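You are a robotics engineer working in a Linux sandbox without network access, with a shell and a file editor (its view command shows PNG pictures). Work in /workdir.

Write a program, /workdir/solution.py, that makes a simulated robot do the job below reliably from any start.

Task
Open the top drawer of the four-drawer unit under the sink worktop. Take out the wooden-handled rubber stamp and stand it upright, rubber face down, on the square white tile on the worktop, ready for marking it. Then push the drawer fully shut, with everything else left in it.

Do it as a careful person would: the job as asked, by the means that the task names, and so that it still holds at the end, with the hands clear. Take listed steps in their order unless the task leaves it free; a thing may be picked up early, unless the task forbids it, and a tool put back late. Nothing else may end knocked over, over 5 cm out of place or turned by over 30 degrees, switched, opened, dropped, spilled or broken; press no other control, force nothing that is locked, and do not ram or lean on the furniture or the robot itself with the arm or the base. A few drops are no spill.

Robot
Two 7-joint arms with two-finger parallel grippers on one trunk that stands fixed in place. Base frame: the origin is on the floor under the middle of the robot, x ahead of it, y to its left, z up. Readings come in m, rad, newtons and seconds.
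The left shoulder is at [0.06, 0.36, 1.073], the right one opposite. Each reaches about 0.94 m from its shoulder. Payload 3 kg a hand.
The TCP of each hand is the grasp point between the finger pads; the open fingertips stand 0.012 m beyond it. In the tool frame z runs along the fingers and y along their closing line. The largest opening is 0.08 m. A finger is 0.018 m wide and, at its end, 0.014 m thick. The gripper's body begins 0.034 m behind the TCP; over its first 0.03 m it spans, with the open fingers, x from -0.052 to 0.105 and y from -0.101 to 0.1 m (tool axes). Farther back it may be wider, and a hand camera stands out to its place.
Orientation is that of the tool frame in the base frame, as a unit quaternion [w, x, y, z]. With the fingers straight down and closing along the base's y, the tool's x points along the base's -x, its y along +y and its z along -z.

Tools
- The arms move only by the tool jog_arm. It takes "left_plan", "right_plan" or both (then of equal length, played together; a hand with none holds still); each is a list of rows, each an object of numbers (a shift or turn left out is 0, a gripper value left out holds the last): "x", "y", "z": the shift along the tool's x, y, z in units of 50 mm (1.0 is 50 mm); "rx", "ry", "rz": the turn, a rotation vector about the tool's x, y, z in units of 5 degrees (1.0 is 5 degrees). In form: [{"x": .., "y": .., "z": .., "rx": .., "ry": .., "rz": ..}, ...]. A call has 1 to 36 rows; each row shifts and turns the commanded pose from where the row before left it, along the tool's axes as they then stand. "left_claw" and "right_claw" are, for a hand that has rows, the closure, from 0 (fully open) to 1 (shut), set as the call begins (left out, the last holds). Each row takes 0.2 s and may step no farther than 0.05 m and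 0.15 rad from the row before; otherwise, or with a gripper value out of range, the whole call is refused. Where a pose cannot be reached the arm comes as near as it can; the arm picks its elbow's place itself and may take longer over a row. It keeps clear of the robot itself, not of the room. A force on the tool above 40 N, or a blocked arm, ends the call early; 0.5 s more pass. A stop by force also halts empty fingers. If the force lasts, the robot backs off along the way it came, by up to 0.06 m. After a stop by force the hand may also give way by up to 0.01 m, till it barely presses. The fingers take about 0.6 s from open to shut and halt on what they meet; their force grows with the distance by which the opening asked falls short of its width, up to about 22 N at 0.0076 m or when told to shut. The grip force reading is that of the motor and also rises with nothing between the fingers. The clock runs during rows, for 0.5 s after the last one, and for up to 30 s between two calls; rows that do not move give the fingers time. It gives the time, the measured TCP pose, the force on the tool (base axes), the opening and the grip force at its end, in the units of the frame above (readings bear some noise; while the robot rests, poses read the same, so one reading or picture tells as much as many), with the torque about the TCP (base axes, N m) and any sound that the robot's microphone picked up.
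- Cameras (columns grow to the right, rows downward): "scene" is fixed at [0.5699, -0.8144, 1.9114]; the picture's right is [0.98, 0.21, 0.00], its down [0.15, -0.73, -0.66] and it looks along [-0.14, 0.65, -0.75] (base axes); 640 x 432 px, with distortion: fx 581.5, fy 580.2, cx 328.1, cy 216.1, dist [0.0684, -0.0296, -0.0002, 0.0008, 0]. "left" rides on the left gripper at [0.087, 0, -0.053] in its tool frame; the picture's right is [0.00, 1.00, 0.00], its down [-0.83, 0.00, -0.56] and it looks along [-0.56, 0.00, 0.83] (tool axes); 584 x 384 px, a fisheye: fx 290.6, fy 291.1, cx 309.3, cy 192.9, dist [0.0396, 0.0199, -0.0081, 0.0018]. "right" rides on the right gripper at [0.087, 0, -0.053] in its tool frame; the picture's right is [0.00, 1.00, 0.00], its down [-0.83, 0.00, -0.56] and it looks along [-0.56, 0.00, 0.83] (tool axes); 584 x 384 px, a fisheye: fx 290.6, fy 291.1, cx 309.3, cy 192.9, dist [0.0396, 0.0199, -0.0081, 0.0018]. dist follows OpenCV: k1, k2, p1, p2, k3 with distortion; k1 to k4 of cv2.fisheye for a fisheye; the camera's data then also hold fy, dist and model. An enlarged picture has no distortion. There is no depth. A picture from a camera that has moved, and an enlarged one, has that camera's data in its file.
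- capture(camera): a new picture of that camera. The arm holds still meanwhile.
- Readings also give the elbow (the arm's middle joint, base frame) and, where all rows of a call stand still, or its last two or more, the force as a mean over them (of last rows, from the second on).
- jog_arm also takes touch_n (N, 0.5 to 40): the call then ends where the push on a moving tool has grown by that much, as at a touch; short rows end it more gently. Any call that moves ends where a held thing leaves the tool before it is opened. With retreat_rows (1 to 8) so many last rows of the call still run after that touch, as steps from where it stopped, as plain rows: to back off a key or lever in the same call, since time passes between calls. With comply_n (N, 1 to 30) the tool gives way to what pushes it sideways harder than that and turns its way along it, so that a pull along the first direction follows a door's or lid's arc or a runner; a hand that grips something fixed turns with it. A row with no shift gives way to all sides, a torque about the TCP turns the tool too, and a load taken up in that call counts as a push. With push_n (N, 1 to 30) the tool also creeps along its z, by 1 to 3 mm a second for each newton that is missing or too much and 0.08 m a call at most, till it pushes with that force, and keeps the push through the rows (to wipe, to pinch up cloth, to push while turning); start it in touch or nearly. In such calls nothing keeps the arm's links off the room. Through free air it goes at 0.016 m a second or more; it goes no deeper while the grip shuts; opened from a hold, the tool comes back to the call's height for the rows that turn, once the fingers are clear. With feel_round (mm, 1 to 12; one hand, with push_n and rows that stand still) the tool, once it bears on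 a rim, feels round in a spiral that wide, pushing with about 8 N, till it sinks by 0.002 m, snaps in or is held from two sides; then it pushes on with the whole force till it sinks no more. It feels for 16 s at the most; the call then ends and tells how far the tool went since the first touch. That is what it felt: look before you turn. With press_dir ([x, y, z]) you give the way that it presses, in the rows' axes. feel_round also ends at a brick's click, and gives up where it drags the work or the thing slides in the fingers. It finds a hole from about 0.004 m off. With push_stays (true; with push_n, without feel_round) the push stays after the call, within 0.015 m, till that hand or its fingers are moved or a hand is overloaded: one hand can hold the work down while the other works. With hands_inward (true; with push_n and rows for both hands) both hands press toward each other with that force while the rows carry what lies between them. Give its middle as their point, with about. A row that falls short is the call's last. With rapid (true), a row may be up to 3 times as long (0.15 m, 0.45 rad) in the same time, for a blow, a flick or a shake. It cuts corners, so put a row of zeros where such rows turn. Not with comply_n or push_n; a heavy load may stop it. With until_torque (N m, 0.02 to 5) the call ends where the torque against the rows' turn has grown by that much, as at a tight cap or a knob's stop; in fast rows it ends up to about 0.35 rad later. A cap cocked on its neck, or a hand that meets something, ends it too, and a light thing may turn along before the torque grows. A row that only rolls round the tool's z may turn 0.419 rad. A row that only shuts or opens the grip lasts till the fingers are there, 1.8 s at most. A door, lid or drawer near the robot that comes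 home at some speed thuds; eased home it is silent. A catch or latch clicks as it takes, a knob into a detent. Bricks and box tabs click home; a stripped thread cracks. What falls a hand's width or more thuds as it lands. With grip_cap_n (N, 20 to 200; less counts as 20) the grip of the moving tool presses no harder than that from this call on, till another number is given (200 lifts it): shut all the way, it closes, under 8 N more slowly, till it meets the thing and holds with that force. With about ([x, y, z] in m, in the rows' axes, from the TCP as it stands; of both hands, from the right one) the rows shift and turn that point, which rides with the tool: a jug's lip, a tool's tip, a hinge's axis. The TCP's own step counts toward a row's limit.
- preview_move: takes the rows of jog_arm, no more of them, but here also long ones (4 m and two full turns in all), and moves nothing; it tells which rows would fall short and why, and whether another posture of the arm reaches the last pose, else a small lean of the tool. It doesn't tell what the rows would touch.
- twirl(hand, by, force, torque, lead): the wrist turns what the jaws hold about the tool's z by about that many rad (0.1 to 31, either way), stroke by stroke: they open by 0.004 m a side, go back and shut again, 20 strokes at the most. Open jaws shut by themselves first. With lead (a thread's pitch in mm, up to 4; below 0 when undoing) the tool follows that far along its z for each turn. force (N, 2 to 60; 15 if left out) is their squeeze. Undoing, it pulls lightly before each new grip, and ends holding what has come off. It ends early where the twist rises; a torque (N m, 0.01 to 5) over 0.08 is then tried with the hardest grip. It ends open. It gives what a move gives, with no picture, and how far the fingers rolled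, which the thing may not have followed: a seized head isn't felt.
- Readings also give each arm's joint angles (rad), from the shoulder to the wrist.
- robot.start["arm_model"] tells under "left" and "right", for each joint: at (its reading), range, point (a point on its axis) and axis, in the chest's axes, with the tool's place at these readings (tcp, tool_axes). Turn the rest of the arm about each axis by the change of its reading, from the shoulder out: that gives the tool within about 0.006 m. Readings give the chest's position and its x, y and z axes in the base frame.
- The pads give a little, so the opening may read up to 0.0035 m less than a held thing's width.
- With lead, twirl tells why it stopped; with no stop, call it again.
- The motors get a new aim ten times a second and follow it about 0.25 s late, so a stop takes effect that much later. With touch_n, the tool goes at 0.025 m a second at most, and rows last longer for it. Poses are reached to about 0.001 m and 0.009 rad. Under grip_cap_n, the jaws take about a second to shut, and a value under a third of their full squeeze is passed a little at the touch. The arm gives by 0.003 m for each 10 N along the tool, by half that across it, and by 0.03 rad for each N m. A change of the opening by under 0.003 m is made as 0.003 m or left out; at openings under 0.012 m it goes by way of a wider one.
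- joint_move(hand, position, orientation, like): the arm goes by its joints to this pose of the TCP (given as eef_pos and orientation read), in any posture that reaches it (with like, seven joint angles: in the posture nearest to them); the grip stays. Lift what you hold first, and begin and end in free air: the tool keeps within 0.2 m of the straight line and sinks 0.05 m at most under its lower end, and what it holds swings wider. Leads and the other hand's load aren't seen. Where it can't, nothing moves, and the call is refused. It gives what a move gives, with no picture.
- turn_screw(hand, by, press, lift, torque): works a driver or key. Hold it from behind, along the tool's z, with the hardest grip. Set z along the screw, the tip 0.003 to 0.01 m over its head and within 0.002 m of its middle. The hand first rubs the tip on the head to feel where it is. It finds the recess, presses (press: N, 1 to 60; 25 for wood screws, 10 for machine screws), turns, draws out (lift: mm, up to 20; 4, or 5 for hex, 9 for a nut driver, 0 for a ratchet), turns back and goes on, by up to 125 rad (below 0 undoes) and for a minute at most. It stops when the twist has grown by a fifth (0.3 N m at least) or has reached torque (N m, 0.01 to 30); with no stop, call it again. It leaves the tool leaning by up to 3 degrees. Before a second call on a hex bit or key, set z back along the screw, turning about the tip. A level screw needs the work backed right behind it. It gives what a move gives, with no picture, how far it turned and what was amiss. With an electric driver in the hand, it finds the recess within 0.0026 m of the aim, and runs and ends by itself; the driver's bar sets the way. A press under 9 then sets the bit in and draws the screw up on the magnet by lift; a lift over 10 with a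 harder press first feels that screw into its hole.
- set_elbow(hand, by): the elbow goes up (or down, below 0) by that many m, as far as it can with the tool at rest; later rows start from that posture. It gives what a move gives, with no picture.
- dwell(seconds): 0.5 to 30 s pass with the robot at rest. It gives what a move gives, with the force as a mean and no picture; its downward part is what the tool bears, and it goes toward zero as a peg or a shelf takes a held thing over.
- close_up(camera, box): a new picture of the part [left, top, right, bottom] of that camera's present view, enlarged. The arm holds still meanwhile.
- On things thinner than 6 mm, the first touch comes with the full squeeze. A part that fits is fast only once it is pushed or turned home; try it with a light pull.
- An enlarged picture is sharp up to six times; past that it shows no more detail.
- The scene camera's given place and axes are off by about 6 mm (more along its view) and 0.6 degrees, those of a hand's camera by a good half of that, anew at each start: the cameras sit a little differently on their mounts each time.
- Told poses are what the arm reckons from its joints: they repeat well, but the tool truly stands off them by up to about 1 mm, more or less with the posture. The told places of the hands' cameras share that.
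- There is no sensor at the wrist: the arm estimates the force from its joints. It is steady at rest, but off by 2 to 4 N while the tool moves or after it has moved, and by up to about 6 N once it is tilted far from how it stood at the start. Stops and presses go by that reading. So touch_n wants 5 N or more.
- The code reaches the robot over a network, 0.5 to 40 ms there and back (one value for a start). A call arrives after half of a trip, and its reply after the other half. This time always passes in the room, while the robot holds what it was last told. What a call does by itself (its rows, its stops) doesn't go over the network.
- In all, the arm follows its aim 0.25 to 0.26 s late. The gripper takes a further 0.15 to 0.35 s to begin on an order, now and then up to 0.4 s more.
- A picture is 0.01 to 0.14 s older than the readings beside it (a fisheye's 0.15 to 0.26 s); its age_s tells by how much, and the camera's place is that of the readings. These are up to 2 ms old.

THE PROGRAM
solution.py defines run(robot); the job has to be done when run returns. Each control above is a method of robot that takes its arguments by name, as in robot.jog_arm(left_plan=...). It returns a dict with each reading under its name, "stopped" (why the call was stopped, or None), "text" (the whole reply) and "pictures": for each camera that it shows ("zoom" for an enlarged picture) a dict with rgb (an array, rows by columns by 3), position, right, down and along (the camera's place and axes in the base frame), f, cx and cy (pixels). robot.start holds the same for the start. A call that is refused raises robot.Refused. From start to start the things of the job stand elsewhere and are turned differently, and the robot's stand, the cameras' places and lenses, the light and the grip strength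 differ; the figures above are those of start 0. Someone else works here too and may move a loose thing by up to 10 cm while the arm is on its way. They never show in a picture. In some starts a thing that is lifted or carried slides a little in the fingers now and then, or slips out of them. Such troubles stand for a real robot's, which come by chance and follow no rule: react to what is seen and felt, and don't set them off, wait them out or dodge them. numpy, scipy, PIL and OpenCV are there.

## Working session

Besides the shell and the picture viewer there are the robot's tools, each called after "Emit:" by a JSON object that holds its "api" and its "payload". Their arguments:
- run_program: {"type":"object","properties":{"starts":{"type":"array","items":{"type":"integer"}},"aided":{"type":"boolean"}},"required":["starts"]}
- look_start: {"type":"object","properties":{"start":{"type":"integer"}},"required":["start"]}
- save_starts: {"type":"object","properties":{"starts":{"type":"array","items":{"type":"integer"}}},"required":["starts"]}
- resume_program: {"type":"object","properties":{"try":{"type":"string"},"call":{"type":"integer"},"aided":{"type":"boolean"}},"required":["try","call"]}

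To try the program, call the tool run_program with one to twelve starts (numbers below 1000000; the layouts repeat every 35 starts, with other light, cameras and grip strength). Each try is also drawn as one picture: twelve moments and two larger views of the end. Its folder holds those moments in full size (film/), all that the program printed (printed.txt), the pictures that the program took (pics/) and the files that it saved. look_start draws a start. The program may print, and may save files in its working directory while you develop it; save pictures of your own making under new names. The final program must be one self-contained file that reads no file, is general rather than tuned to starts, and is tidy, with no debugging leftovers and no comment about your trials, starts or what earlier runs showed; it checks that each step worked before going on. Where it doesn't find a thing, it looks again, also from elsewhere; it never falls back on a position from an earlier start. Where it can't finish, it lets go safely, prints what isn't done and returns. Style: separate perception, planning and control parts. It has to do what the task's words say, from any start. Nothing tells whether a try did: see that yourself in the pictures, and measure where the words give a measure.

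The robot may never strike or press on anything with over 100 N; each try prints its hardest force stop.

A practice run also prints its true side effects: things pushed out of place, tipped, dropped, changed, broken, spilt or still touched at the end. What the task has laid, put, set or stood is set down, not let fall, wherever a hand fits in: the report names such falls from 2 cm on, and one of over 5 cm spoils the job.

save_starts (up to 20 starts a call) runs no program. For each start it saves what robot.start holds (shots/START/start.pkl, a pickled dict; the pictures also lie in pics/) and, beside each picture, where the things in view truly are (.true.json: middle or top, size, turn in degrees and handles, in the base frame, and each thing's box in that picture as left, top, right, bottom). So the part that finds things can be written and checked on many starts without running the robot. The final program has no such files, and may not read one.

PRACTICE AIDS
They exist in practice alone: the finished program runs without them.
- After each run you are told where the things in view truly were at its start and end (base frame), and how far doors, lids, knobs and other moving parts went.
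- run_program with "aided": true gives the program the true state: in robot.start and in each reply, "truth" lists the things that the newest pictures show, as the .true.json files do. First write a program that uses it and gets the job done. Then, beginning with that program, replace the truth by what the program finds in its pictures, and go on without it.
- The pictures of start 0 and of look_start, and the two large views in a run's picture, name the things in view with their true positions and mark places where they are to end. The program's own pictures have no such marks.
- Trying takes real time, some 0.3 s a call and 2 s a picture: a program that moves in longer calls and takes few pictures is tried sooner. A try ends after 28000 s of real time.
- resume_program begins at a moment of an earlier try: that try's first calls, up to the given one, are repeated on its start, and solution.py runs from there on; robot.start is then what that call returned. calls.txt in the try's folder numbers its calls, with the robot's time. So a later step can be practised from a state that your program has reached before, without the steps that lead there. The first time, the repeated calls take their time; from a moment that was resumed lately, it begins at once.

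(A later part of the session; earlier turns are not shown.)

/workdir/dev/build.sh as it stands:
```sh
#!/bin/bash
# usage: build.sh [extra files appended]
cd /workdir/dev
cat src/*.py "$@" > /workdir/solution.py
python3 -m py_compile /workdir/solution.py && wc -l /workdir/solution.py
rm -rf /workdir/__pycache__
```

```bash
cd /workdir/dev && cat debug.py resume.py lv.py t3.py tp2.py tr.sh ed.py; ls ../runs | tail -50; nproc
```

```text
# ---- dev only ----
import pickle, time
_run = run
def run(robot):
    np.set_printoptions(precision=3, suppress=True, linewidth=200)
    log = {'views': [], 'events': []}; J = []
    trace = open('trace.txt', 'w')
    def T(*a): print(*a, file=trace, flush=True)
    def who():
        import sys
        f = sys._getframe(2); names = []
        while f:
            if isinstance(f.f_locals.get('self'), Job): names.append(f.f_code.co_name)
            f = f.f_back
        return '/'.join(n for n in names[::-1] if n not in ('attempt', '<genexpr>', 'w'))
    init = Job.__init__
    def init2(s, r): J.append(s); init(s, r)
    Job.__init__ = init2
    call = Driver.call
    def call2(s, name, **a):
        try: r = call(s, name, **a)
        except Failure as e: T('REFUSED', name, who(), e); raise
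        n = len(log['events']) + 1; log['events'].append((name, who(), r.get('truth')))
        h = a.get('hand') or a.get('camera') or ('left' if 'left_plan' in a else 'right')
        job = J[0]; c = job.room.counter if job.room else level_pose(0, 0, 0, 0)
        extra = ''
        if name == 'preview_move': extra = 'SHORT ' + ' '.join(l for l in r['text'].split('\n') if 'row' in l)[:300] if 'fall short' in r['text'] else 'ok'
        if name == 'joint_move' and np.abs(s.joints(h) - a['like']).max() > 0.15: extra = 'posture off %s' % (s.joints(h) - a['like'])
        if name in ('capture', 'close_up'):
            v = s.view(h, r['pictures']['zoom' if name == 'close_up' else h])
            log['views'].append(dict(v.__dict__, told=tuple(v.told), tool=tuple(v.tool), hand=h, who=who(), call=n, truth=r.get('truth'),
                opening=job.room.opening if job.room else 0, stamp=job.stamp and tuple(job.stamp), tile=job.tile and tuple(job.tile)))
            extra = 'view %d' % (len(log['views']) - 1)
        snd = [l for l in r['text'].split('\n') if 'sound' in l.lower() or 'heard' in l.lower()]
        if name != 'dwell': T(n, '%.0f' % s.readings['clock'], name, h[0], who(), c.into(s.tool(h).p), 'g%.4f' % s.gap(h), 'F', np.round(s.force(h) @ c.R, 1), r.get('stopped') or '', extra, *snd)
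        return r
    Driver.call = call2
    G = globals()
    def wrap(name, fmt):
        f = G[name]
        def w(*a, **k):
            DBG.clear(); r = f(*a, **k); T('   ', name, fmt(r, a), np.array(DBG[-1]) if DBG else ''); return r
        G[name] = w
    def P(p):
        if p is None: return None
        c = J[0].room.counter if J[0].room else level_pose(0, 0, 0, 0)
        return '%s base %s yaw %.1f up %.2f' % (c.into(p.p), np.round(p.p[:2], 4).tolist(), np.degrees(heading(p.R[:, 0])), p.R[2, 2])
    wrap('find_counter', lambda r, a: P(r)); wrap('refine_counter', lambda r, a: P(r)); wrap('find_tile', lambda r, a: P(r))
    wrap('find_opening', lambda r, a: r and '%.4f' % r); wrap('spot_stamp', lambda r, a: ' ; '.join('%s %.2f' % (P(x.stamp), x.agreement) for x in r[:3]))
    wrap('measure_stamp', lambda r, a: P(r)); wrap('check_stamp', lambda r, a: P(r)); wrap('check_held', lambda r, a: 'same' if r is a[1] else P(r))
    ts = Job.take_stamp
    def ts2(s, pick): T('    pick', pick.hand, pick.grip.style, '%.2f' % pick.cost, 'room %.1f' % (1000 * s.planner.hand_clearance([pick.grip.pose], pick.grip.gap, 'stamp')[0])); return ts(s, pick)
    Job.take_stamp = ts2
    th = Job.take_handle
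    def th2(s, hold, p): T('    hold', tuple(hold), p); return th(s, hold, p)
    Job.take_handle = th2
    t0 = time.process_time()
    try: _run(robot)
    finally:
        job = J[0]; log['mounts'] = job.driver.mounts; log['counter'] = job.room and tuple(job.room.counter)
        log['start'] = [dict(v.__dict__, told=tuple(v.told), tool=tuple(v.tool), hand=h) for h, v in zip(HANDS, job.overviews)]
        pickle.dump(log, open('log.pkl', 'wb'))
        T('cpu %.0f' % (time.process_time() - t0), job.driver.mounts)

# dev: resume with the state of an earlier log
_run3 = run
def run(robot):
    import pickle
    log = pickle.load(open('/workdir/runs/%s/log.pkl' % RESUME, 'rb'))
    first = pickle.load(open('/workdir/shots/%s/start.pkl' % RESUME.split('start')[1], 'rb'))
    now = dict(robot.start); robot.start.clear(); robot.start.update(first)
    def survey(s):
        def un(v):
            w = View.__new__(View); w.__dict__.update(v); w.told = Pose(*v['told']); w.tool = Pose(*v['tool']); w.mount = s.driver.mounts[v['hand']]; return w
        s.driver.readings.update(now)
        for h in HANDS: s.driver.mounts[h][:] = log['mounts'][h]
        V = [un(v) for v in log['views'][2:8]]; c = Pose(*log['counter'])
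        s.tile = find_tile(V, c); s.planner.room = Room(c, RESUME_OPENING, Clutter(V, c, s.tile)); s.handle_seen = True
    Job.survey = survey
    _run3(robot)
import pickle,glob,time,sys,re
from cam import start,truth
exec(open('/workdir/solution.py').read().split('# ---- dev only')[0])
np.set_printoptions(precision=4,suppress=True,linewidth=200)
def load(run):
    log=pickle.load(open(f'/workdir/runs/{run}/log.pkl','rb'))
    def un(v):
        w=View.__new__(View);w.__dict__.update(v);w.told=Pose(*v['told']);w.tool=Pose(*v['tool']);w.mount=log['mounts'][v['hand']]
        for k in('stamp','tile'):
            if v.get(k): setattr(w,k,Pose(*v[k]))
        return w
    log['views']=[un(v) for v in log['views']];log['start']=[un(v) for v in log['start']]
    log['counter']=log['counter'] and Pose(*log['counter']);s=log['s']=int(run.split('start')[1])
    log['T']=truth(s%35);dr=log['T']['top worktop drawer'];log['true_counter']=level_pose(*dr['handles'][0][:2],0,heading(-np.array(dr['axis'])))
    return log
def mont(ims,cols,w,out='/tmp/m.png'):
    ims=[np.clip(i,0,255).astype(np.uint8) for i in ims];ims=[cv2.cvtColor(i,cv2.COLOR_GRAY2RGB) if i.ndim==2 else i for i in ims]
    ims=[cv2.resize(i,(w,int(round(i.shape[0]*w/i.shape[1]))),interpolation=cv2.INTER_AREA if i.shape[1]>w else cv2.INTER_LINEAR) for i in ims]
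    h=max(i.shape[0] for i in ims);rows=-(-len(ims)//cols);M=np.zeros((rows*h,cols*w,3),np.uint8)
    for k,i in enumerate(ims): M[k//cols*h:k//cols*h+i.shape[0],k%cols*w:k%cols*w+w]=i
    cv2.imwrite(out,M[...,::-1])
if __name__=='__main__':
    ims=[]
    for a in sys.argv[3:]:
        run,ks=a.split(':');L=load(run);ims+=[L['views'][int(k)].rgb for k in ks.split(',')]
    mont(ims,int(sys.argv[1]),int(sys.argv[2]))
from tp2 import *
import lg,pickle
np.set_printoptions(precision=2,suppress=True,linewidth=200)
class Cl:
    def distance(s,l):
        r=[]
        for x,y,rad,top in((.318,-.163,.045,1.03),(.478,.117,.06,1.15),(.518,-.145,.06,1.15),(.118,.157,.06,.96)):
            r.append(np.hypot(np.maximum(np.hypot(l[...,0]-x,l[...,1]-y)-rad,0),np.maximum(l[...,2]-top,0)))
        return np.min(r,0)
if __name__=='__main__':
  rng=np.random.default_rng(0)
  for s in map(int,sys.argv[1:]):
    d,pl=setup(s);pl.room.clutter=Cl();t=time.time();st=pl.strokes((0.3,0.27,0.24));t1=time.time()
    pl.room.opening=st[0].last;back=pl.strokes((0.0,))
    T=truth(s)['blank tile'];goal=np.r_[T['centre'][:2],TILE_Z];X,Y,W=pickle.load(open('stamps.pkl','rb')).get(s,(rng.uniform(.107,.136),rng.uniform(.1,.14),rng.uniform(0,3)));stamp=pl.room.counter.times(level_pose(X-pl.room.opening,Y,DRAWER_FLOOR,W))
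    t2=time.time();tr=next(pl.transfers(stamp,goal),None);t3=time.time();o=''
    if tr is None:
        for p in pl.resting_places(level_pose(*goal,0))[:1]:
            a=next(pl.transfers(stamp,p),None);b=next(pl.transfers(level_pose(*p,0),goal),None)
            o+=' via %s %s %s'%(pl.room.counter.into(p)[:2],a and (a[0].hand,a[0].tilt,'%.2f'%a[0].cost),b and (b[0].hand,b[0].tilt,'%.2f'%b[0].cost))
            if a and b: break
    print(s,'%.3f %.3f'%(X,Y),'L %.2f cost %.2f %s back %.2f (%.1fs)'%(st[0].last,st[0].cost,st[0].hold.hand,back[0].cost,t1-t),tr and (tr[0].hand,tr[0].tilt,'%.2f'%tr[0].cost,'%.1fmm'%(1000*pl.hand_clearance([tr[0].grip],READY_GAP)[0])),o,'%.1fs'%(time.time()-t2),flush=True)
import time,sys
from cam import start,truth
exec(open('/workdir/solution.py').read())
class Fake:
    def __init__(s,st): s.start=dict(st,pictures=st['pictures'])
def setup(s):
    st=start(s);d=Driver(Fake(st));pl=Planner(st,d);dr=truth(s)['top worktop drawer']
    pl.room=Room(level_pose(*dr['handles'][0][:2],0,heading(-np.array(dr['axis']))))
    for h in HANDS: put(d,h,pl.home(h,0.8))
    return d,pl
def put(d,h,t):
    d.readings[h+'_eef_pos']=t.pose.p;d.readings[h+'_orientation']=np.roll(Rotation.from_matrix(t.pose.R).as_quat(),1);d.readings[h+'_joint angles']=t.q
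if __name__=='__main__':
  np.set_printoptions(precision=2,suppress=True,linewidth=200)
  for s in [0,1,3,5,6,7,9,12,15,16,25,33]:
    d,pl=setup(s);t=time.time();L=min(0.31,pl.widest_opening())
    opts=sorted([o for h in HANDS for o in pl.handle_holds(h,0,L)],key=lambda o:o[0])
    print(s,'%.2f'%L,len(opts),*( ('%.2f'%opts[0][0],tuple(opts[0][1]),opts[0][2].q) if opts else []),'%.1fs'%(time.time()-t))
#!/bin/bash
# tr.sh run from to
sed 's/stand_stamp\///; s/move_stamp\///; s/slide_drawer\///; s/\/views_of//; s/ base \[[^]]*\]//; s/; the commanded pose.*//' /workdir/runs/$1/trace.txt | tr -s ' ' | awk -v a=$2 -v b=$3 '/^[0-9]/{n=$1} n>=a&&n<=b' | cut -c1-${4:-190}
def sub(p,*pairs):
    s=open(p).read()
    for a,b in zip(pairs[::2],pairs[1::2]):
        assert s.count(a)==1,(p,a,s.count(a))
        s=s.replace(a,b)
    open(p,'w').write(s)
def between(p,a,b,new):
    s=open(p).read();i=s.index(a);j=s.index(b,i) if b else len(s);open(p,'w').write(s[:i]+new+s[j:])
006_start9
007_start9
008_start0
008_start16
008_start3
008_start9
009_start16
010_start12
010_start15
010_start16
010_start18
010_start3
010_start5
010_start6
010_start7
011_start7
012_start18
013_start1
013_start9
014_start0
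014_start13
014_start2
014_start3
014_start4
014_start5
014_start6
014_start8
015_start0
015_start10
015_start11
015_start12
015_start14
015_start15
015_start16
015_start17
015_start18
015_start7
016_start0
017_start19
017_start20
017_start21
017_start22
017_start23
017_start24
017_start25
017_start26
017_start27
017_start28
017_start29
017_start30
2
```

```bash
cd /workdir/dev && echo "RESUME='014_start0';RESUME_OPENING=0.3" > /tmp/r.py; ./build.sh debug.py /tmp/r.py resume.py; sed -n 60,76p ../runs/014_start0/calls.txt | cut -c1-150; echo; ./tr.sh 017_start28 60 76 150; echo;  ./tr.sh 017_start20 66 80 150
```

```text
1868 /workdir/solution.py
60 103.0 s capture
61 104.5 s dwell
62 104.5 s capture
63 105.5 s dwell
64 105.5 s close_up
65 107.3 s jog_arm
66 108.4 s jog_arm
67 110.7 s jog_arm
68 112.2 s jog_arm
69 113.8 s jog_arm
70 115.4 s jog_arm
71 116.7 s jog_arm
72 118.0 s jog_arm
73 122.7 s joint_move
74 124.4 s jog_arm
75 125.4 s dwell
76 125.4 s close_up

60 110 preview_move r move_stamp [-0.175 0.074 1.033] g0.0799 F [-0.6 0.3 -0.2] ok
 pick right (0.15, -0.15, 0.002) 0.39 room 20.9
61 111 jog_arm r take_stamp [-0.177 0.074 0.899] g0.0799 F [-0.3 0.4 0.3] 
63 112 close_up r take_stamp [-0.177 0.074 0.9 ] g0.0799 F [-0.3 0.3 0.3] view 12
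 check_stamp [-0.177 0.085 0.767] yaw -46.9 up 1.00 
64 114 jog_arm r take_stamp [-0.177 0.074 0.9 ] g0.0384 F [-0.3 0.3 0.2] 
65 115 jog_arm r take_stamp [-0.177 0.08 0.865] g0.0384 F [0.4 1. 0.4] 
66 118 jog_arm r take_stamp [-0.177 0.085 0.83 ] g0.0384 F [-0.2 0.9 1.4] 
67 119 jog_arm r take_stamp [-0.177 0.085 0.83 ] g0.0258 F [-0.3 1. 1.7] 
68 121 jog_arm r take_stamp/lead [-0.176 0.075 0.95 ] g0.0000 F [ 0.3 -0.4 -0.4] stopped in row 9 (right hand): the held thing left the tool
69 123 jog_arm r let_go [-0.176 0.075 0.951] g0.0381 F [0.2 0.5 0.2] 
70 124 jog_arm r let_go [-0.175 0.071 0.98 ] g0.0381 F [-0.1 0.6 0.2] 
71 126 jog_arm r let_go [-0.175 0.064 1.047] g0.0381 F [-0.8 -0.1 0.1] 
72 130 joint_move r locate_stamp/aim/go/travel [-0.102 0.005 1.053] g0.0381 F [0.1 1.6 1.3] 
73 132 jog_arm r locate_stamp [-0.101 0.005 1.053] g0.0799 F [0.4 1. 1.1] 
75 133 close_up r locate_stamp [-0.101 0.005 1.053] g0.0799 F [0.4 1. 1.2] view 13
 find_stamp [-0.056 0.067 0.782] yaw -168.6 up 0.00 0.30 
76 137 joint_move r locate_stamp/aim/go/travel [-0.101 -0.005 1.052] g0.0799 F [-0.6 1.5 0.9] 

66 116 jog_arm r take_stamp [-0.177 0.106 0.9 ] g0.0799 F [ 0.4 -1.7 1.1] 
68 118 close_up r take_stamp [-0.178 0.106 0.9 ] g0.0799 F [ 0.3 -0.8 1.4] view 12
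 check_stamp [-0.178 0.116 0.767] yaw 104.2 up 1.00 
69 120 jog_arm r take_stamp [-0.177 0.107 0.899] g0.0383 F [ 0.3 -0.5 1.1] 
70 121 jog_arm r take_stamp [-0.178 0.11 0.866] g0.0383 F [ 0.3 -2.2 0.1] 
71 124 jog_arm r take_stamp [-0.178 0.117 0.83 ] g0.0383 F [-0.4 -1.2 1. ] 
72 125 jog_arm r take_stamp [-0.178 0.117 0.83 ] g0.0257 F [-0.5 -1. 1. ] 
73 128 jog_arm r take_stamp/lead [-0.178 0.105 0.946] g0.0000 F [-0.4 -1.9 0.5] stopped in row 9 (right hand): the held thing left the tool
74 129 jog_arm r let_go [-0.178 0.105 0.946] g0.0380 F [-0.2 -2.1 0.8] 
75 130 jog_arm r let_go [-0.178 0.1 0.975] g0.0380 F [-1.3 -1.1 -0.5] 
76 132 jog_arm r let_go [-0.178 0.094 1.049] g0.0380 F [-0.6 -2. -0.2] 
77 136 joint_move r locate_stamp/aim/go/travel [-0.101 0.006 1.052] g0.0380 F [ 0.4 -0.6 -0.4] 
78 138 jog_arm r locate_stamp [-0.101 0.006 1.053] g0.0795 F [ 0.5 -1.1 -0.1] 
80 139 close_up r locate_stamp [-0.101 0.006 1.053] g0.0795 F [ 0.5 -1. 0. ] view 13
 find_stamp [-0.108 0.064 0.782] yaw -175.4 up 0.00 0.74 
```

Emit:
{"api": "resume_program", "payload": {"try": "014_start0", "call": 72, "aided": true}}

```text
start 0: the program ran to its end; ended at 785 s after 299 calls; force stops 0; side effects: none; picture: runs/018_start0/film.png
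truly, at the start (base frame, m): top worktop drawer middle [0.751, 0.276, 0.788], slid to 0.0 (shut 0.0, open 0.475); blank tile middle [0.697, 0.066, 0.913], turned -123.0 degrees; sponge middle [0.55, 0.296, 0.926]; water spray trigger middle [0.811, 0.5, 1.09], turned to -0.0 degrees (shut 0.0, open 20.0)
truly, at the end (base frame, m): top worktop drawer middle [0.751, 0.276, 0.788], slid to 0.0 (shut 0.0, open 0.475); rubber stamp middle [0.697, 0.069, 0.954], turned 175.0 degrees; blank tile middle [0.697, 0.066, 0.913], turned -123.0 degrees; tap spout middle [0.545, 0.799, 1.182], turned to 0.0 degrees (shut 0.0, open 60.0)
truly, parts that move: top worktop drawer slides from 0 (shut) to 475 (open) mm: 0 at the start, 0 to 298.7 on the way, 0 at the end; water spray trigger turns from 0 (shut) to 20 (open) degrees: -0 at the start, -0 to -0 on the way, -0 at the end; tap spout turns from 0 (shut) to 60 (open) degrees: 0 at the start, 0 to 0 on the way, 0 at the end; second worktop drawer slides from 0 (shut) to 475 (open) mm: 0 at the start, 0 to 0 on the way, 0 at the end; third worktop drawer slides from 0 (shut) to 475 (open) mm: 0 at the start, 0 to 0 on the way, 0 at the end
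Setback: the stamp is not seen where it was.
Setback: the left hand was stopped: stopped in row 7 (left hand): the held thing left the tool; the commanded pose is now the measured one.
The stamp stands on the tile and the drawer is shut.
```

```bash
cd /workdir/dev; ./tr.sh 018_start0 0 300 170 | grep -v preview_move.*ok | head -230
```

```text
 find_tile [0.696 0.067 0.917] yaw 56.7 up 1.00 0.7267167
1 115 joint_move l open_drawer/measure_opening/aim/go/park/travel [0.146 0.551 1.293] g0.0380 F [0.1 0. 0.6] 
2 118 joint_move r open_drawer/measure_opening/aim/go/travel [-0.285 0.001 1.075] g0.0800 F [ 0.5 -1.8 1.1] 
4 118 close_up r open_drawer/measure_opening [-0.285 0.001 1.075] g0.0800 F [ 0.4 -1.8 1. ] view 0
 find_opening 0.2988 0.1844372
5 121 joint_move r locate_stamp/search_views/aim/go/park/travel [-0.695 -0.297 1.294] g0.0800 F [-0.1 -0.1 -1. ] 
6 123 joint_move l locate_stamp/search_views/aim/go/travel [-0.102 0.003 1.052] g0.0380 F [ 0.1 -0.6 0.8] 
7 125 jog_arm l locate_stamp/search_views [-0.102 0.004 1.052] g0.0798 F [-0.6 -0.5 0.3] 
9 126 close_up l locate_stamp/search_views [-0.102 0.004 1.051] g0.0798 F [-0.7 -0.6 0.3] view 1
 spot_stamp [-0.17 0.036 0.782] yaw 36.1 up 0.00 0.94 
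10 130 joint_move l locate_stamp/aim/go/park/travel [0.145 0.551 1.293] g0.0798 F [-0.1 -0. 0.4] 
11 132 joint_move r locate_stamp/aim/go/travel [-0.35 -0.285 1.121] g0.0800 F [-0.6 0.1 -0.8] 
12 135 joint_move r locate_stamp/aim/go/travel [-0.223 -0.025 0.96 ] g0.0800 F [-1.1 0.6 -0.3] 
14 136 close_up r locate_stamp [-0.222 -0.026 0.961] g0.0800 F [-0.4 0.1 -0.4] view 2
 measure_stamp None 0.9425833828857171
15 142 joint_move r locate_stamp/aim/go/travel [-0.222 0.074 0.961] g0.0800 F [-0.2 0.1 -0.8] 
17 143 close_up r locate_stamp [-0.222 0.074 0.961] g0.0800 F [-0.1 -0. -0.4] view 3
 measure_stamp None 0.8358916777620202
18 146 joint_move r locate_stamp/aim/go/travel [-0.199 0.025 0.953] g0.0800 F [ 1.1 0.1 -0.9] 
20 147 close_up r locate_stamp [-0.199 0.026 0.953] g0.0800 F [ 0.8 0.1 -0.9] view 4
 measure_stamp [-0.171 0.036 0.781] yaw 36.7 up 0.00 [0.858 0.861]
21 157 joint_move r go/park/travel [-0.694 -0.297 1.293] g0.0800 F [-0.2 0.2 -0.6] 
22 158 joint_move l go/travel [0.124 0.573 1.413] g0.0798 F [ 1.1 -0.5 -1.5] 
23 162 joint_move l go/travel [-0.15 0.023 1.031] g0.0798 F [ 0.7 0.3 -0.2] posture off [-0.151 -0. 0.149 0. 0.008 -0. -0.007]
 pick left (2, 0.0, 0.0, 0.0) 0.12 room 15.0
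25 163 jog_arm l take_stamp [-0.15 0.022 0.864] g0.0798 F [-0.5 2. -0.4] 
27 164 close_up l take_stamp [-0.15 0.022 0.865] g0.0798 F [-0.6 2. -0.7] view 5
 check_stamp [-0.172 0.036 0.781] yaw 37.0 up 0.00 [0.931 0.001 0.001]
28 166 jog_arm l take_stamp [-0.15 0.021 0.864] g0.0391 F [-0.1 0.6 -0.6] 
29 167 jog_arm l take_stamp [-0.151 0.023 0.83 ] g0.0391 F [ 0.1 -0.8 0.9] 
30 169 jog_arm l take_stamp [-0.151 0.023 0.793] g0.0391 F [1.1 0.2 0.8] 
31 171 jog_arm l take_stamp [-0.151 0.023 0.793] g0.0195 F [ 1.1 -0.1 0.8] 
32 175 jog_arm l take_stamp/lead [-0.15 0.023 1.032] g0.0195 F [-0.4 0.2 -2.5] 
34 176 close_up l deliver/look_at_grip [-0.15 0.023 1.032] g0.0195 F [-0.4 0.2 -2.6] view 6
 check_held same [ 0.904 0.673 41.025]
36 180 jog_arm l deliver/carry/lead [0.17 0. 1.008] g0.0195 F [0.5 0.9 0. ] 
38 181 close_up l deliver/look_at_grip [0.17 0. 1.008] g0.0195 F [0.6 1. 0.1] view 7
 check_held same [ 0.922 0.967 12.41 ]
39 184 jog_arm l set_down [0.17 0. 0.958] g0.0195 F [0.1 1. 0.9] 
40 189 jog_arm l set_down [ 0.17 -0. 0.936] g0.0195 F [0.3 1.5 1.3] stopped in row 22 (left hand): the force on the tool changed by as much as was asked
41 190 jog_arm l let_go [ 0.17 -0. 0.936] g0.0395 F [0.1 1.3 1.2] 
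42 191 jog_arm l let_go [0.17 0. 0.966] g0.0395 F [ 0.4 0.5 -0.4] 
43 193 jog_arm l let_go [0.171 0. 1.048] g0.0395 F [ 0.7 -0.3 -0.1] 
44 199 joint_move l locate_stamp/search_views/aim/go/travel [0.072 0.025 1.164] g0.0395 F [ 0.1 -0.4 0.1] 
45 201 jog_arm l locate_stamp/search_views [0.072 0.025 1.164] g0.0796 F [ 0.1 -0.4 0.1] 
47 202 close_up l locate_stamp/search_views [0.072 0.025 1.164] g0.0796 F [ 0.1 -0.4 0. ] view 8
 spot_stamp [0.162 0.025 0.925] yaw -7.4 up 0.00 0.92 
48 208 joint_move l locate_stamp/aim/go/travel [ 0.104 -0.033 1.103] g0.0796 F [1.3 2.5 0. ] 
50 210 close_up l locate_stamp [ 0.104 -0.033 1.103] g0.0796 F [1.3 2.5 0. ] view 9
 measure_stamp None 0.9074760877078331
51 213 joint_move l locate_stamp/aim/go/travel [0.104 0.068 1.103] g0.0796 F [ 0.4 -0.4 0.6] 
53 214 close_up l locate_stamp [0.104 0.068 1.103] g0.0796 F [ 0.3 -0.4 0.6] view 10
 measure_stamp None 0.890050296936
54 218 joint_move l locate_stamp/aim/go/travel [0.125 0.017 1.095] g0.0796 F [-0.4 -0.4 -0.3] 
56 219 close_up l locate_stamp [0.124 0.017 1.095] g0.0796 F [-0.4 -0.2 0.3] view 11
 measure_stamp [0.164 0.023 0.925] yaw -8.7 up -0.05 [0.889 0.9 ]
 find_tile [ 0.063 -0.111 0.917] yaw 56.7 up 1.00 0.7548241
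57 248 joint_move l go/travel [ 0.166 -0.004 1.038] g0.0796 F [0.1 2.4 1. ] 
 pick left (2, 0.0, 0.0, 0.0) 0.18 room 14.0
59 249 jog_arm l take_stamp [ 0.167 -0.004 1.008] g0.0796 F [-0.3 0.1 0.8] 
61 250 close_up l take_stamp [ 0.167 -0.004 1.008] g0.0796 F [-0.1 0.1 0.8] view 12
 check_stamp [0.164 0.023 0.925] yaw -8.7 up -0.05 [0.937 0.001 0.001]
62 252 jog_arm l take_stamp [ 0.167 -0.003 1.007] g0.0395 F [0.1 0.2 1.2] 
63 253 jog_arm l take_stamp [ 0.167 -0.002 0.973] g0.0395 F [-0.1 -0.2 -1.9] 
64 255 jog_arm l take_stamp [ 0.169 -0.002 0.937] g0.0395 F [-0.6 0.1 0.8] 
65 257 jog_arm l take_stamp [ 0.169 -0.002 0.937] g0.0195 F [-0.8 -0.1 0.9] 
66 259 jog_arm l take_stamp/lead [ 0.166 -0.003 1.037] g0.0195 F [-0. 0.7 -0.6] 
68 260 close_up l deliver/look_at_grip [ 0.165 -0.004 1.037] g0.0195 F [ 0.1 1.3 -1.5] view 13
 check_held same [0.888 0.875 9.208]
70 268 jog_arm l deliver/carry/lead [ 0.152 -0.06 1.031] g0.0195 F [ 0.8 0.6 -0.7] 
71 269 jog_arm l deliver/carry/lead [ 0.151 -0.061 1.008] g0.0195 F [-0.4 0.2 0.2] 
73 270 close_up l deliver/look_at_grip [ 0.151 -0.061 1.008] g0.0195 F [-0.7 0.6 0. ] view 14
 check_held same [0.911 0.904 7.523]
74 273 jog_arm l set_down [ 0.152 -0.062 0.958] g0.0195 F [-1. 0.8 0.6] 
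75 277 jog_arm l set_down [ 0.151 -0.062 0.937] g0.0195 F [-0.6 0.6 -0.1] stopped in row 21 (left hand): the force on the tool changed by as much as was asked
76 279 jog_arm l let_go [ 0.152 -0.061 0.937] g0.0395 F [0.6 0. 0.1] 
77 280 jog_arm l let_go [ 0.151 -0.061 0.968] g0.0395 F [ 0.6 0.1 -2.6] 
78 282 jog_arm l let_go [ 0.152 -0.061 1.047] g0.0395 F [ 0.4 0.5 -0.4] 
79 283 joint_move l locate_stamp/search_views/aim/go/travel [ 0.074 -0.081 1.164] g0.0395 F [ 0.8 -1.2 0.4] 
80 285 jog_arm l locate_stamp/search_views [ 0.075 -0.081 1.164] g0.0796 F [ 1.6 -0.7 0. ] 
82 286 close_up l locate_stamp/search_views [ 0.075 -0.081 1.164] g0.0796 F [ 1.6 -0.7 0. ] view 15
 spot_stamp [ 0.169 -0.08 0.925] yaw -157.6 up 0.00 0.77 
83 293 joint_move l locate_stamp/aim/go/travel [ 0.125 -0.119 1.103] g0.0796 F [ 0.8 1.4 -0.3] 
85 294 close_up l locate_stamp [ 0.125 -0.119 1.103] g0.0796 F [ 0.8 1.4 -0.4] view 16
 measure_stamp None 0.6953418364406297
86 298 joint_move l locate_stamp/aim/go/travel [ 0.125 -0.018 1.102] g0.0796 F [-0.6 -0.4 -1.7] 
88 299 close_up l locate_stamp [ 0.125 -0.018 1.103] g0.0796 F [-0.1 -0.1 -1.3] view 17
 measure_stamp None 0.7639737863797882
89 302 joint_move l locate_stamp/aim/go/travel [ 0.146 -0.069 1.094] g0.0796 F [-0.4 0.4 -1.3] 
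91 303 close_up l locate_stamp [ 0.146 -0.069 1.095] g0.0796 F [-0.7 0.4 -1. ] view 18
 measure_stamp [ 0.17 -0.08 0.925] yaw -158.1 up 0.00 [0.788 0.788]
 find_tile [ 0.061 -0.112 0.917] yaw 56.7 up 1.00 1.0368081
92 328 joint_move l go/travel [ 0.153 -0.061 1.038] g0.0796 F [-0.9 0.6 0.9] 
 pick left (2, 0.0, 0.0, 0.0) 0.08 room 16.0
94 328 jog_arm l take_stamp [ 0.153 -0.061 1.008] g0.0796 F [-0.1 0.9 -0.5] 
96 329 close_up l take_stamp [ 0.153 -0.061 1.008] g0.0796 F [-0.6 0.3 0.1] view 19
 check_stamp [ 0.17 -0.079 0.925] yaw -158.5 up 0.00 [0.887 0.002 0.001]
97 331 jog_arm l take_stamp [ 0.153 -0.061 1.008] g0.0395 F [0.3 2. 0.4] 
98 332 jog_arm l take_stamp [ 0.153 -0.061 0.973] g0.0395 F [0.7 2.3 0.3] 
99 335 jog_arm l take_stamp [ 0.153 -0.061 0.938] g0.0395 F [-0.6 -0.4 0.5] 
100 336 jog_arm l take_stamp [ 0.153 -0.061 0.938] g0.0193 F [ 0.3 0.9 -0.2] 
101 338 jog_arm l take_stamp/lead [ 0.153 -0.061 1.038] g0.0193 F [-1.6 1.5 -2.6] 
103 339 close_up l deliver/look_at_grip [ 0.153 -0.061 1.038] g0.0193 F [-1.5 1.6 -2.5] view 20
 check_held same [0.879 0.937 7.219]
105 343 jog_arm l deliver/carry/lead [ 0.134 -0.022 1.008] g0.0193 F [ 0.1 0.8 -0.1] 
107 344 close_up l deliver/look_at_grip [ 0.134 -0.022 1.008] g0.0193 F [ 0.6 1.5 -0.1] view 21
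 check_held same [0.874 0.93 8.954]
108 347 jog_arm l set_down [ 0.134 -0.022 0.958] g0.0193 F [-1.1 2.4 0.1] 
109 351 jog_arm l set_down [ 0.133 -0.024 0.941] g0.0193 F [-0.1 1.1 0.3] stopped in row 18 (left hand): the force on the tool changed by as much as was asked
110 353 jog_arm l let_go [ 0.134 -0.023 0.941] g0.0395 F [-0.7 1.1 -0.4] 
111 354 jog_arm l let_go [ 0.133 -0.023 0.971] g0.0395 F [ 1.4 1.4 -1.1] 
112 355 jog_arm l let_go [ 0.134 -0.022 1.048] g0.0395 F [-2. 1.1 -0.5] 
113 357 joint_move l locate_stamp/search_views/aim/go/travel [ 0.065 -0.018 1.164] g0.0395 F [ 0.9 -0.3 -1.1] 
114 358 jog_arm l locate_stamp/search_views [ 0.065 -0.019 1.164] g0.0794 F [-0.1 0.1 -1. ] 
116 360 close_up l locate_stamp/search_views [ 0.065 -0.019 1.164] g0.0794 F [-0.2 0.1 -1. ] view 22
 spot_stamp [ 0.157 -0.016 0.925] yaw -97.4 up 0.00 0.92 
117 366 joint_move l locate_stamp/aim/go/travel [ 0.102 -0.057 1.103] g0.0794 F [ 1.2 1.9 -0.9] 
119 367 close_up l locate_stamp [ 0.102 -0.057 1.103] g0.0794 F [ 1.2 1.9 -1. ] view 23
 measure_stamp None 0.8312048685863249
120 371 joint_move l locate_stamp/aim/go/travel [0.101 0.044 1.103] g0.0794 F [-0.9 1.4 -0.6] 
122 372 close_up l locate_stamp [0.101 0.044 1.102] g0.0794 F [-0.7 1.6 -0.6] view 24
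 measure_stamp None 0.8609439092260076
123 375 joint_move l locate_stamp/aim/go/travel [ 0.122 -0.007 1.094] g0.0794 F [-0.8 0.9 -0.8] 
125 376 close_up l locate_stamp [ 0.122 -0.007 1.094] g0.0794 F [-0.7 0.8 -0.9] view 25
 measure_stamp [ 0.158 -0.017 0.925] yaw -97.2 up -0.07 [0.869 0.89 ]
 find_tile [ 0.061 -0.112 0.917] yaw 56.7 up 1.00 1.0058578
126 406 joint_move l go/travel [ 0.15 -0.009 1.037] g0.0794 F [-0.2 -0.1 -0.7] 
 pick left (0, 0.0, 0.0, 0.3) 0.43 room 11.7
128 407 jog_arm l take_stamp [ 0.149 -0.009 1.006] g0.0794 F [-0.2 0.2 -1.1] 
130 408 close_up l take_stamp [ 0.149 -0.01 1.007] g0.0794 F [ 0.2 0.2 -1.3] view 26
 check_stamp None [0.596 0.002 0.002]
131 409 jog_arm l let_go [ 0.149 -0.009 1.007] g0.0794 F [ 0.3 0.3 -1.2] 
132 410 jog_arm l let_go [ 0.149 -0.009 1.037] g0.0794 F [-0.1 1. -2.1] 
133 411 jog_arm l let_go [ 0.149 -0.01 1.048] g0.0794 F [-1.5 -0.5 -2.1] 
134 417 joint_move l locate_stamp/search_views/aim/go/travel [ 0.065 -0.018 1.164] g0.0794 F [ 0.6 1.5 -1.5] 
136 418 close_up l locate_stamp/search_views [ 0.065 -0.018 1.164] g0.0794 F [ 0.6 1.6 -1.4] view 27
 spot_stamp [ 0.158 -0.016 0.925] yaw -97.6 up 0.00 0.92 
137 425 joint_move l locate_stamp/aim/go/travel [ 0.102 -0.057 1.103] g0.0794 F [ 0.6 2.5 -0.4] 
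139 426 close_up l locate_stamp [ 0.101 -0.057 1.103] g0.0794 F [ 0.6 3. -0.9] view 28
 measure_stamp None 0.8418086588219402
140 430 joint_move l locate_stamp/aim/go/travel [0.101 0.044 1.103] g0.0794 F [ 0.8 -0.9 -0.5] 
142 431 close_up l locate_stamp [0.101 0.044 1.103] g0.0794 F [ 0.9 -0.8 -0.4] view 29
 measure_stamp None 0.8588317707263335
143 434 joint_move l locate_stamp/aim/go/travel [ 0.123 -0.007 1.094] g0.0794 F [-0.8 0.5 -0.4] 
145 435 close_up l locate_stamp [ 0.122 -0.007 1.094] g0.0794 F [-0.7 0.6 -0.6] view 30
 measure_stamp [ 0.158 -0.018 0.926] yaw -97.0 up -0.11 [0.874 0.898]
 find_tile [ 0.061 -0.112 0.917] yaw 56.7 up 1.00 1.0340903
146 462 joint_move l go/travel [ 0.137 -0.029 1.037] g0.0794 F [-0.3 -0.9 -0.5] 
 pick left (2, 0.0, -0.22, 0.0) 0.65 room 11.2
148 463 jog_arm l take_stamp [ 0.138 -0.029 1.007] g0.0794 F [-0.1 0.4 -0.3] 
150 464 close_up l take_stamp [ 0.138 -0.029 1.007] g0.0794 F [-0. 0.1 -0.4] view 31
 check_stamp [ 0.157 -0.019 0.926] yaw -97.3 up -0.11 [0.852 0.004 0.004]
151 466 jog_arm l take_stamp [ 0.138 -0.029 1.007] g0.0395 F [ 0.6 0.2 -2.2] 
152 467 jog_arm l take_stamp [ 0.134 -0.028 0.971] g0.0395 F [-1.1 -0. -0.3] 
153 469 jog_arm l take_stamp [ 0.132 -0.025 0.937] g0.0395 F [-1.1 -0.1 0.6] 
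154 471 jog_arm l take_stamp [ 0.132 -0.025 0.937] g0.0195 F [-0.1 0.7 -0.2] 
155 473 jog_arm l take_stamp/lead [ 0.138 -0.029 1.037] g0.0195 F [ 0.2 0.2 -1.5] 
157 474 close_up l deliver/look_at_grip [ 0.138 -0.029 1.037] g0.0195 F [-0.4 0.1 -1.9] view 32
 check_held same [0.92 0.952 9.633]
159 477 jog_arm l deliver/carry/lead [ 0.175 -0.083 1.008] g0.0195 F [-0.6 1.3 -0.9] 
161 478 close_up l deliver/look_at_grip [ 0.175 -0.083 1.007] g0.0195 F [-0.9 0.9 -0.8] view 33
 check_held same [0.926 0.942 4.092]
162 481 jog_arm l set_down [ 0.174 -0.083 0.959] g0.0195 F [-1.5 0.1 -0.6] 
163 486 jog_arm l set_down [ 0.174 -0.083 0.936] g0.0195 F [0.4 1.7 0.7] stopped in row 23 (left hand): the force on the tool changed by as much as was asked
164 487 jog_arm l let_go [ 0.174 -0.083 0.936] g0.0395 F [0.6 1.8 0.2] 
165 488 jog_arm l let_go [ 0.174 -0.083 0.966] g0.0395 F [ 1.4 0.1 -0.7] 
166 490 jog_arm l let_go [ 0.174 -0.083 1.048] g0.0395 F [ 1. 0.4 -1. ] 
167 491 joint_move l locate_stamp/search_views/aim/go/travel [ 0.153 -0.062 1.167] g0.0395 F [ 1.5 1.1 -0.7] 
168 495 joint_move l locate_stamp/search_views/aim/go/travel [ 0.106 -0.079 1.164] g0.0395 F [ 0.1 0.6 -0.9] 
169 497 jog_arm l locate_stamp/search_views [ 0.106 -0.078 1.164] g0.0796 F [ 0.1 -0.6 -1.5] 
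171 498 close_up l locate_stamp/search_views [ 0.106 -0.078 1.164] g0.0796 F [ 0.1 -0.6 -1.5] view 34
 spot_stamp [ 0.199 -0.075 0.925] yaw -97.1 up 0.00 0.92 
172 505 joint_move l locate_stamp/aim/go/travel [ 0.143 -0.115 1.103] g0.0796 F [ 0.6 0.4 -0.4] 
174 506 close_up l locate_stamp [ 0.142 -0.116 1.103] g0.0796 F [ 0.9 0.4 -0.7] view 35
 measure_stamp None 0.8392367270250478
175 509 joint_move l locate_stamp/aim/go/travel [ 0.142 -0.015 1.103] g0.0796 F [-0.1 1.1 -0.7] 
177 510 close_up l locate_stamp [ 0.142 -0.015 1.102] g0.0796 F [-0.1 1.1 -0.8] view 36
 measure_stamp None 0.8608004730114667
178 514 joint_move l locate_stamp/aim/go/travel [ 0.163 -0.065 1.095] g0.0796 F [-0.1 0.6 -1.6] 
180 515 close_up l locate_stamp [ 0.163 -0.066 1.095] g0.0796 F [ 0.2 0.2 -1.2] view 37
 measure_stamp [ 0.2 -0.075 0.925] yaw -95.8 up -0.07 [0.868 0.889]
 find_tile [ 0.063 -0.111 0.917] yaw 56.7 up 1.00 0.90368915
181 539 joint_move l go/travel [ 0.189 -0.067 1.037] g0.0796 F [ 1.1 1.1 -0.5] 
 pick left (0, 0.0, 0.0, 0.0) 0.25 room 12.9
183 540 jog_arm l take_stamp [ 0.189 -0.068 1.008] g0.0796 F [0.5 1.5 0.6] 
185 541 close_up l take_stamp [ 0.189 -0.068 1.008] g0.0796 F [ 0.1 1.7 -0.4] view 38
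 check_stamp [ 0.201 -0.075 0.925] yaw -95.8 up -0.07 [0.935 0.001 0.001]
186 542 jog_arm l take_stamp [ 0.189 -0.068 1.008] g0.0796 F [ 0.2 1.6 -0.4] 
187 543 jog_arm l take_stamp [ 0.191 -0.066 0.972] g0.0796 F [ 0.5 0.4 -1.1] 
188 545 jog_arm l take_stamp [ 0.193 -0.066 0.937] g0.0796 F [ 0.1 1.3 -0.7] 
189 547 jog_arm l take_stamp [ 0.193 -0.066 0.937] g0.0596 F [ 0.1 1.4 -0.7] 
190 549 jog_arm l take_stamp/lead [ 0.19 -0.067 1.037] g0.0596 F [ 0.1 -0.1 -1.2] 
192 550 close_up l deliver/look_at_grip [ 0.19 -0.067 1.037] g0.0596 F [ 0.1 0.1 -1.2] view 39
 check_held same [0.908 0.92 8.784]
194 555 jog_arm l deliver/carry/lead [ 0.133 -0.011 1.008] g0.0594 F [ 0.1 0.5 -2. ] 
196 556 close_up l deliver/look_at_grip [ 0.133 -0.011 1.008] g0.0594 F [ 0.3 0. -1.7] view 40
 check_held same [ 0.913 0.94 11.331]
197 558 jog_arm l set_down [ 0.133 -0.011 0.959] g0.0594 F [-1.1 0.3 -0.8] 
198 563 jog_arm l set_down [ 0.133 -0.011 0.938] g0.0594 F [-0.9 0.4 -0.5] stopped in row 21 (left hand): the force on the tool changed by as much as was asked
199 565 jog_arm l let_go [ 0.134 -0.011 0.938] g0.0775 F [-1.2 0.6 -1. ] 
200 566 jog_arm l let_go [ 0.133 -0.011 0.967] g0.0775 F [-0.7 0.1 -1.5] 
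201 567 jog_arm l let_go [ 0.133 -0.011 1.048] g0.0775 F [-0.3 -0. -2.3] 
202 571 joint_move l locate_stamp/search_views/aim/go/travel [ 0.037 -0.023 1.164] g0.0775 F [ 0.6 0.3 -0.7] 
204 572 close_up l locate_stamp/search_views [ 0.037 -0.023 1.164] g0.0775 F [ 0.6 0.6 -0.8] view 41
 spot_stamp [ 0.13 -0.022 0.925] yaw -155.3 up 0.00 0.79 
205 580 joint_move l locate_stamp/aim/go/travel [ 0.085 -0.06 1.103] g0.0775 F [ 1. 3.3 -0.9] 
207 581 close_up l locate_stamp [ 0.085 -0.06 1.103] g0.0775 F [ 1.1 3.3 -0.9] view 42
 measure_stamp None 0.702622221226067
208 584 joint_move l locate_stamp/aim/go/travel [0.084 0.04 1.103] g0.0775 F [ 0.5 0.6 -1.8] 
210 585 close_up l locate_stamp [0.084 0.04 1.103] g0.0775 F [ 0.3 0.6 -1.8] view 43
 measure_stamp None 0.7705892956277896
211 589 joint_move l locate_stamp/aim/go/travel [ 0.106 -0.011 1.094] g0.0775 F [ 0.1 -0.4 -1.3] 
213 590 close_up l locate_stamp [ 0.106 -0.011 1.094] g0.0775 F [-0.8 -0.4 -0.6] view 44
 measure_stamp [ 0.13 -0.022 0.924] yaw -155.8 up -0.01 [0.794 0.788]
 find_tile [ 0.061 -0.112 0.917] yaw 56.7 up 1.00 0.9892955
214 617 joint_move l go/travel [ 0.134 -0.01 1.037] g0.0775 F [-1.2 0.9 -0.6] 
 pick left (0, 0.0, 0.0, 0.0) 0.17 room 14.6
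216 618 jog_arm l take_stamp [ 0.134 -0.01 1.008] g0.0775 F [ 0.1 0.1 -1. ] 
218 618 close_up l take_stamp [ 0.134 -0.01 1.007] g0.0775 F [-0.1 1. -1.4] view 45
 check_stamp [ 0.13 -0.022 0.924] yaw -155.8 up -0.01 [0.916 0.001 0.001]
219 620 jog_arm l take_stamp [ 0.134 -0.01 1.007] g0.0775 F [-0.1 1. -1.4] 
220 621 jog_arm l take_stamp [ 0.134 -0.011 0.972] g0.0775 F [1. 0.4 0.1] 
221 623 jog_arm l take_stamp [ 0.134 -0.01 0.937] g0.0775 F [-0.1 0.8 0.3] 
222 625 jog_arm l take_stamp [ 0.134 -0.01 0.937] g0.0594 F [0.1 0.4 0.8] 
223 626 jog_arm l take_stamp/lead [ 0.134 -0.01 1.023] g0.0185 F [ 0.1 -0.4 -0.1] stopped in row 7 (left hand): the held thing left the tool
224 630 jog_arm l set_down [ 0.134 -0.01 0.959] g0.0000 F [ 0.5 -0.6 -0.6] 
225 632 jog_arm l let_go [ 0.135 -0.01 0.958] g0.0777 F [-0.4 -0.4 -0.9] 
226 633 jog_arm l let_go [ 0.134 -0.009 0.988] g0.0777 F [-0.6 -0.1 -1.4] 
227 634 jog_arm l let_go [ 0.135 -0.01 1.048] g0.0777 F [ 0.6 0.4 -1.6] 
228 638 joint_move l locate_stamp/search_views/aim/go/travel [ 0.037 -0.022 1.164] g0.0777 F [-0.9 0.4 -1. ] 
```

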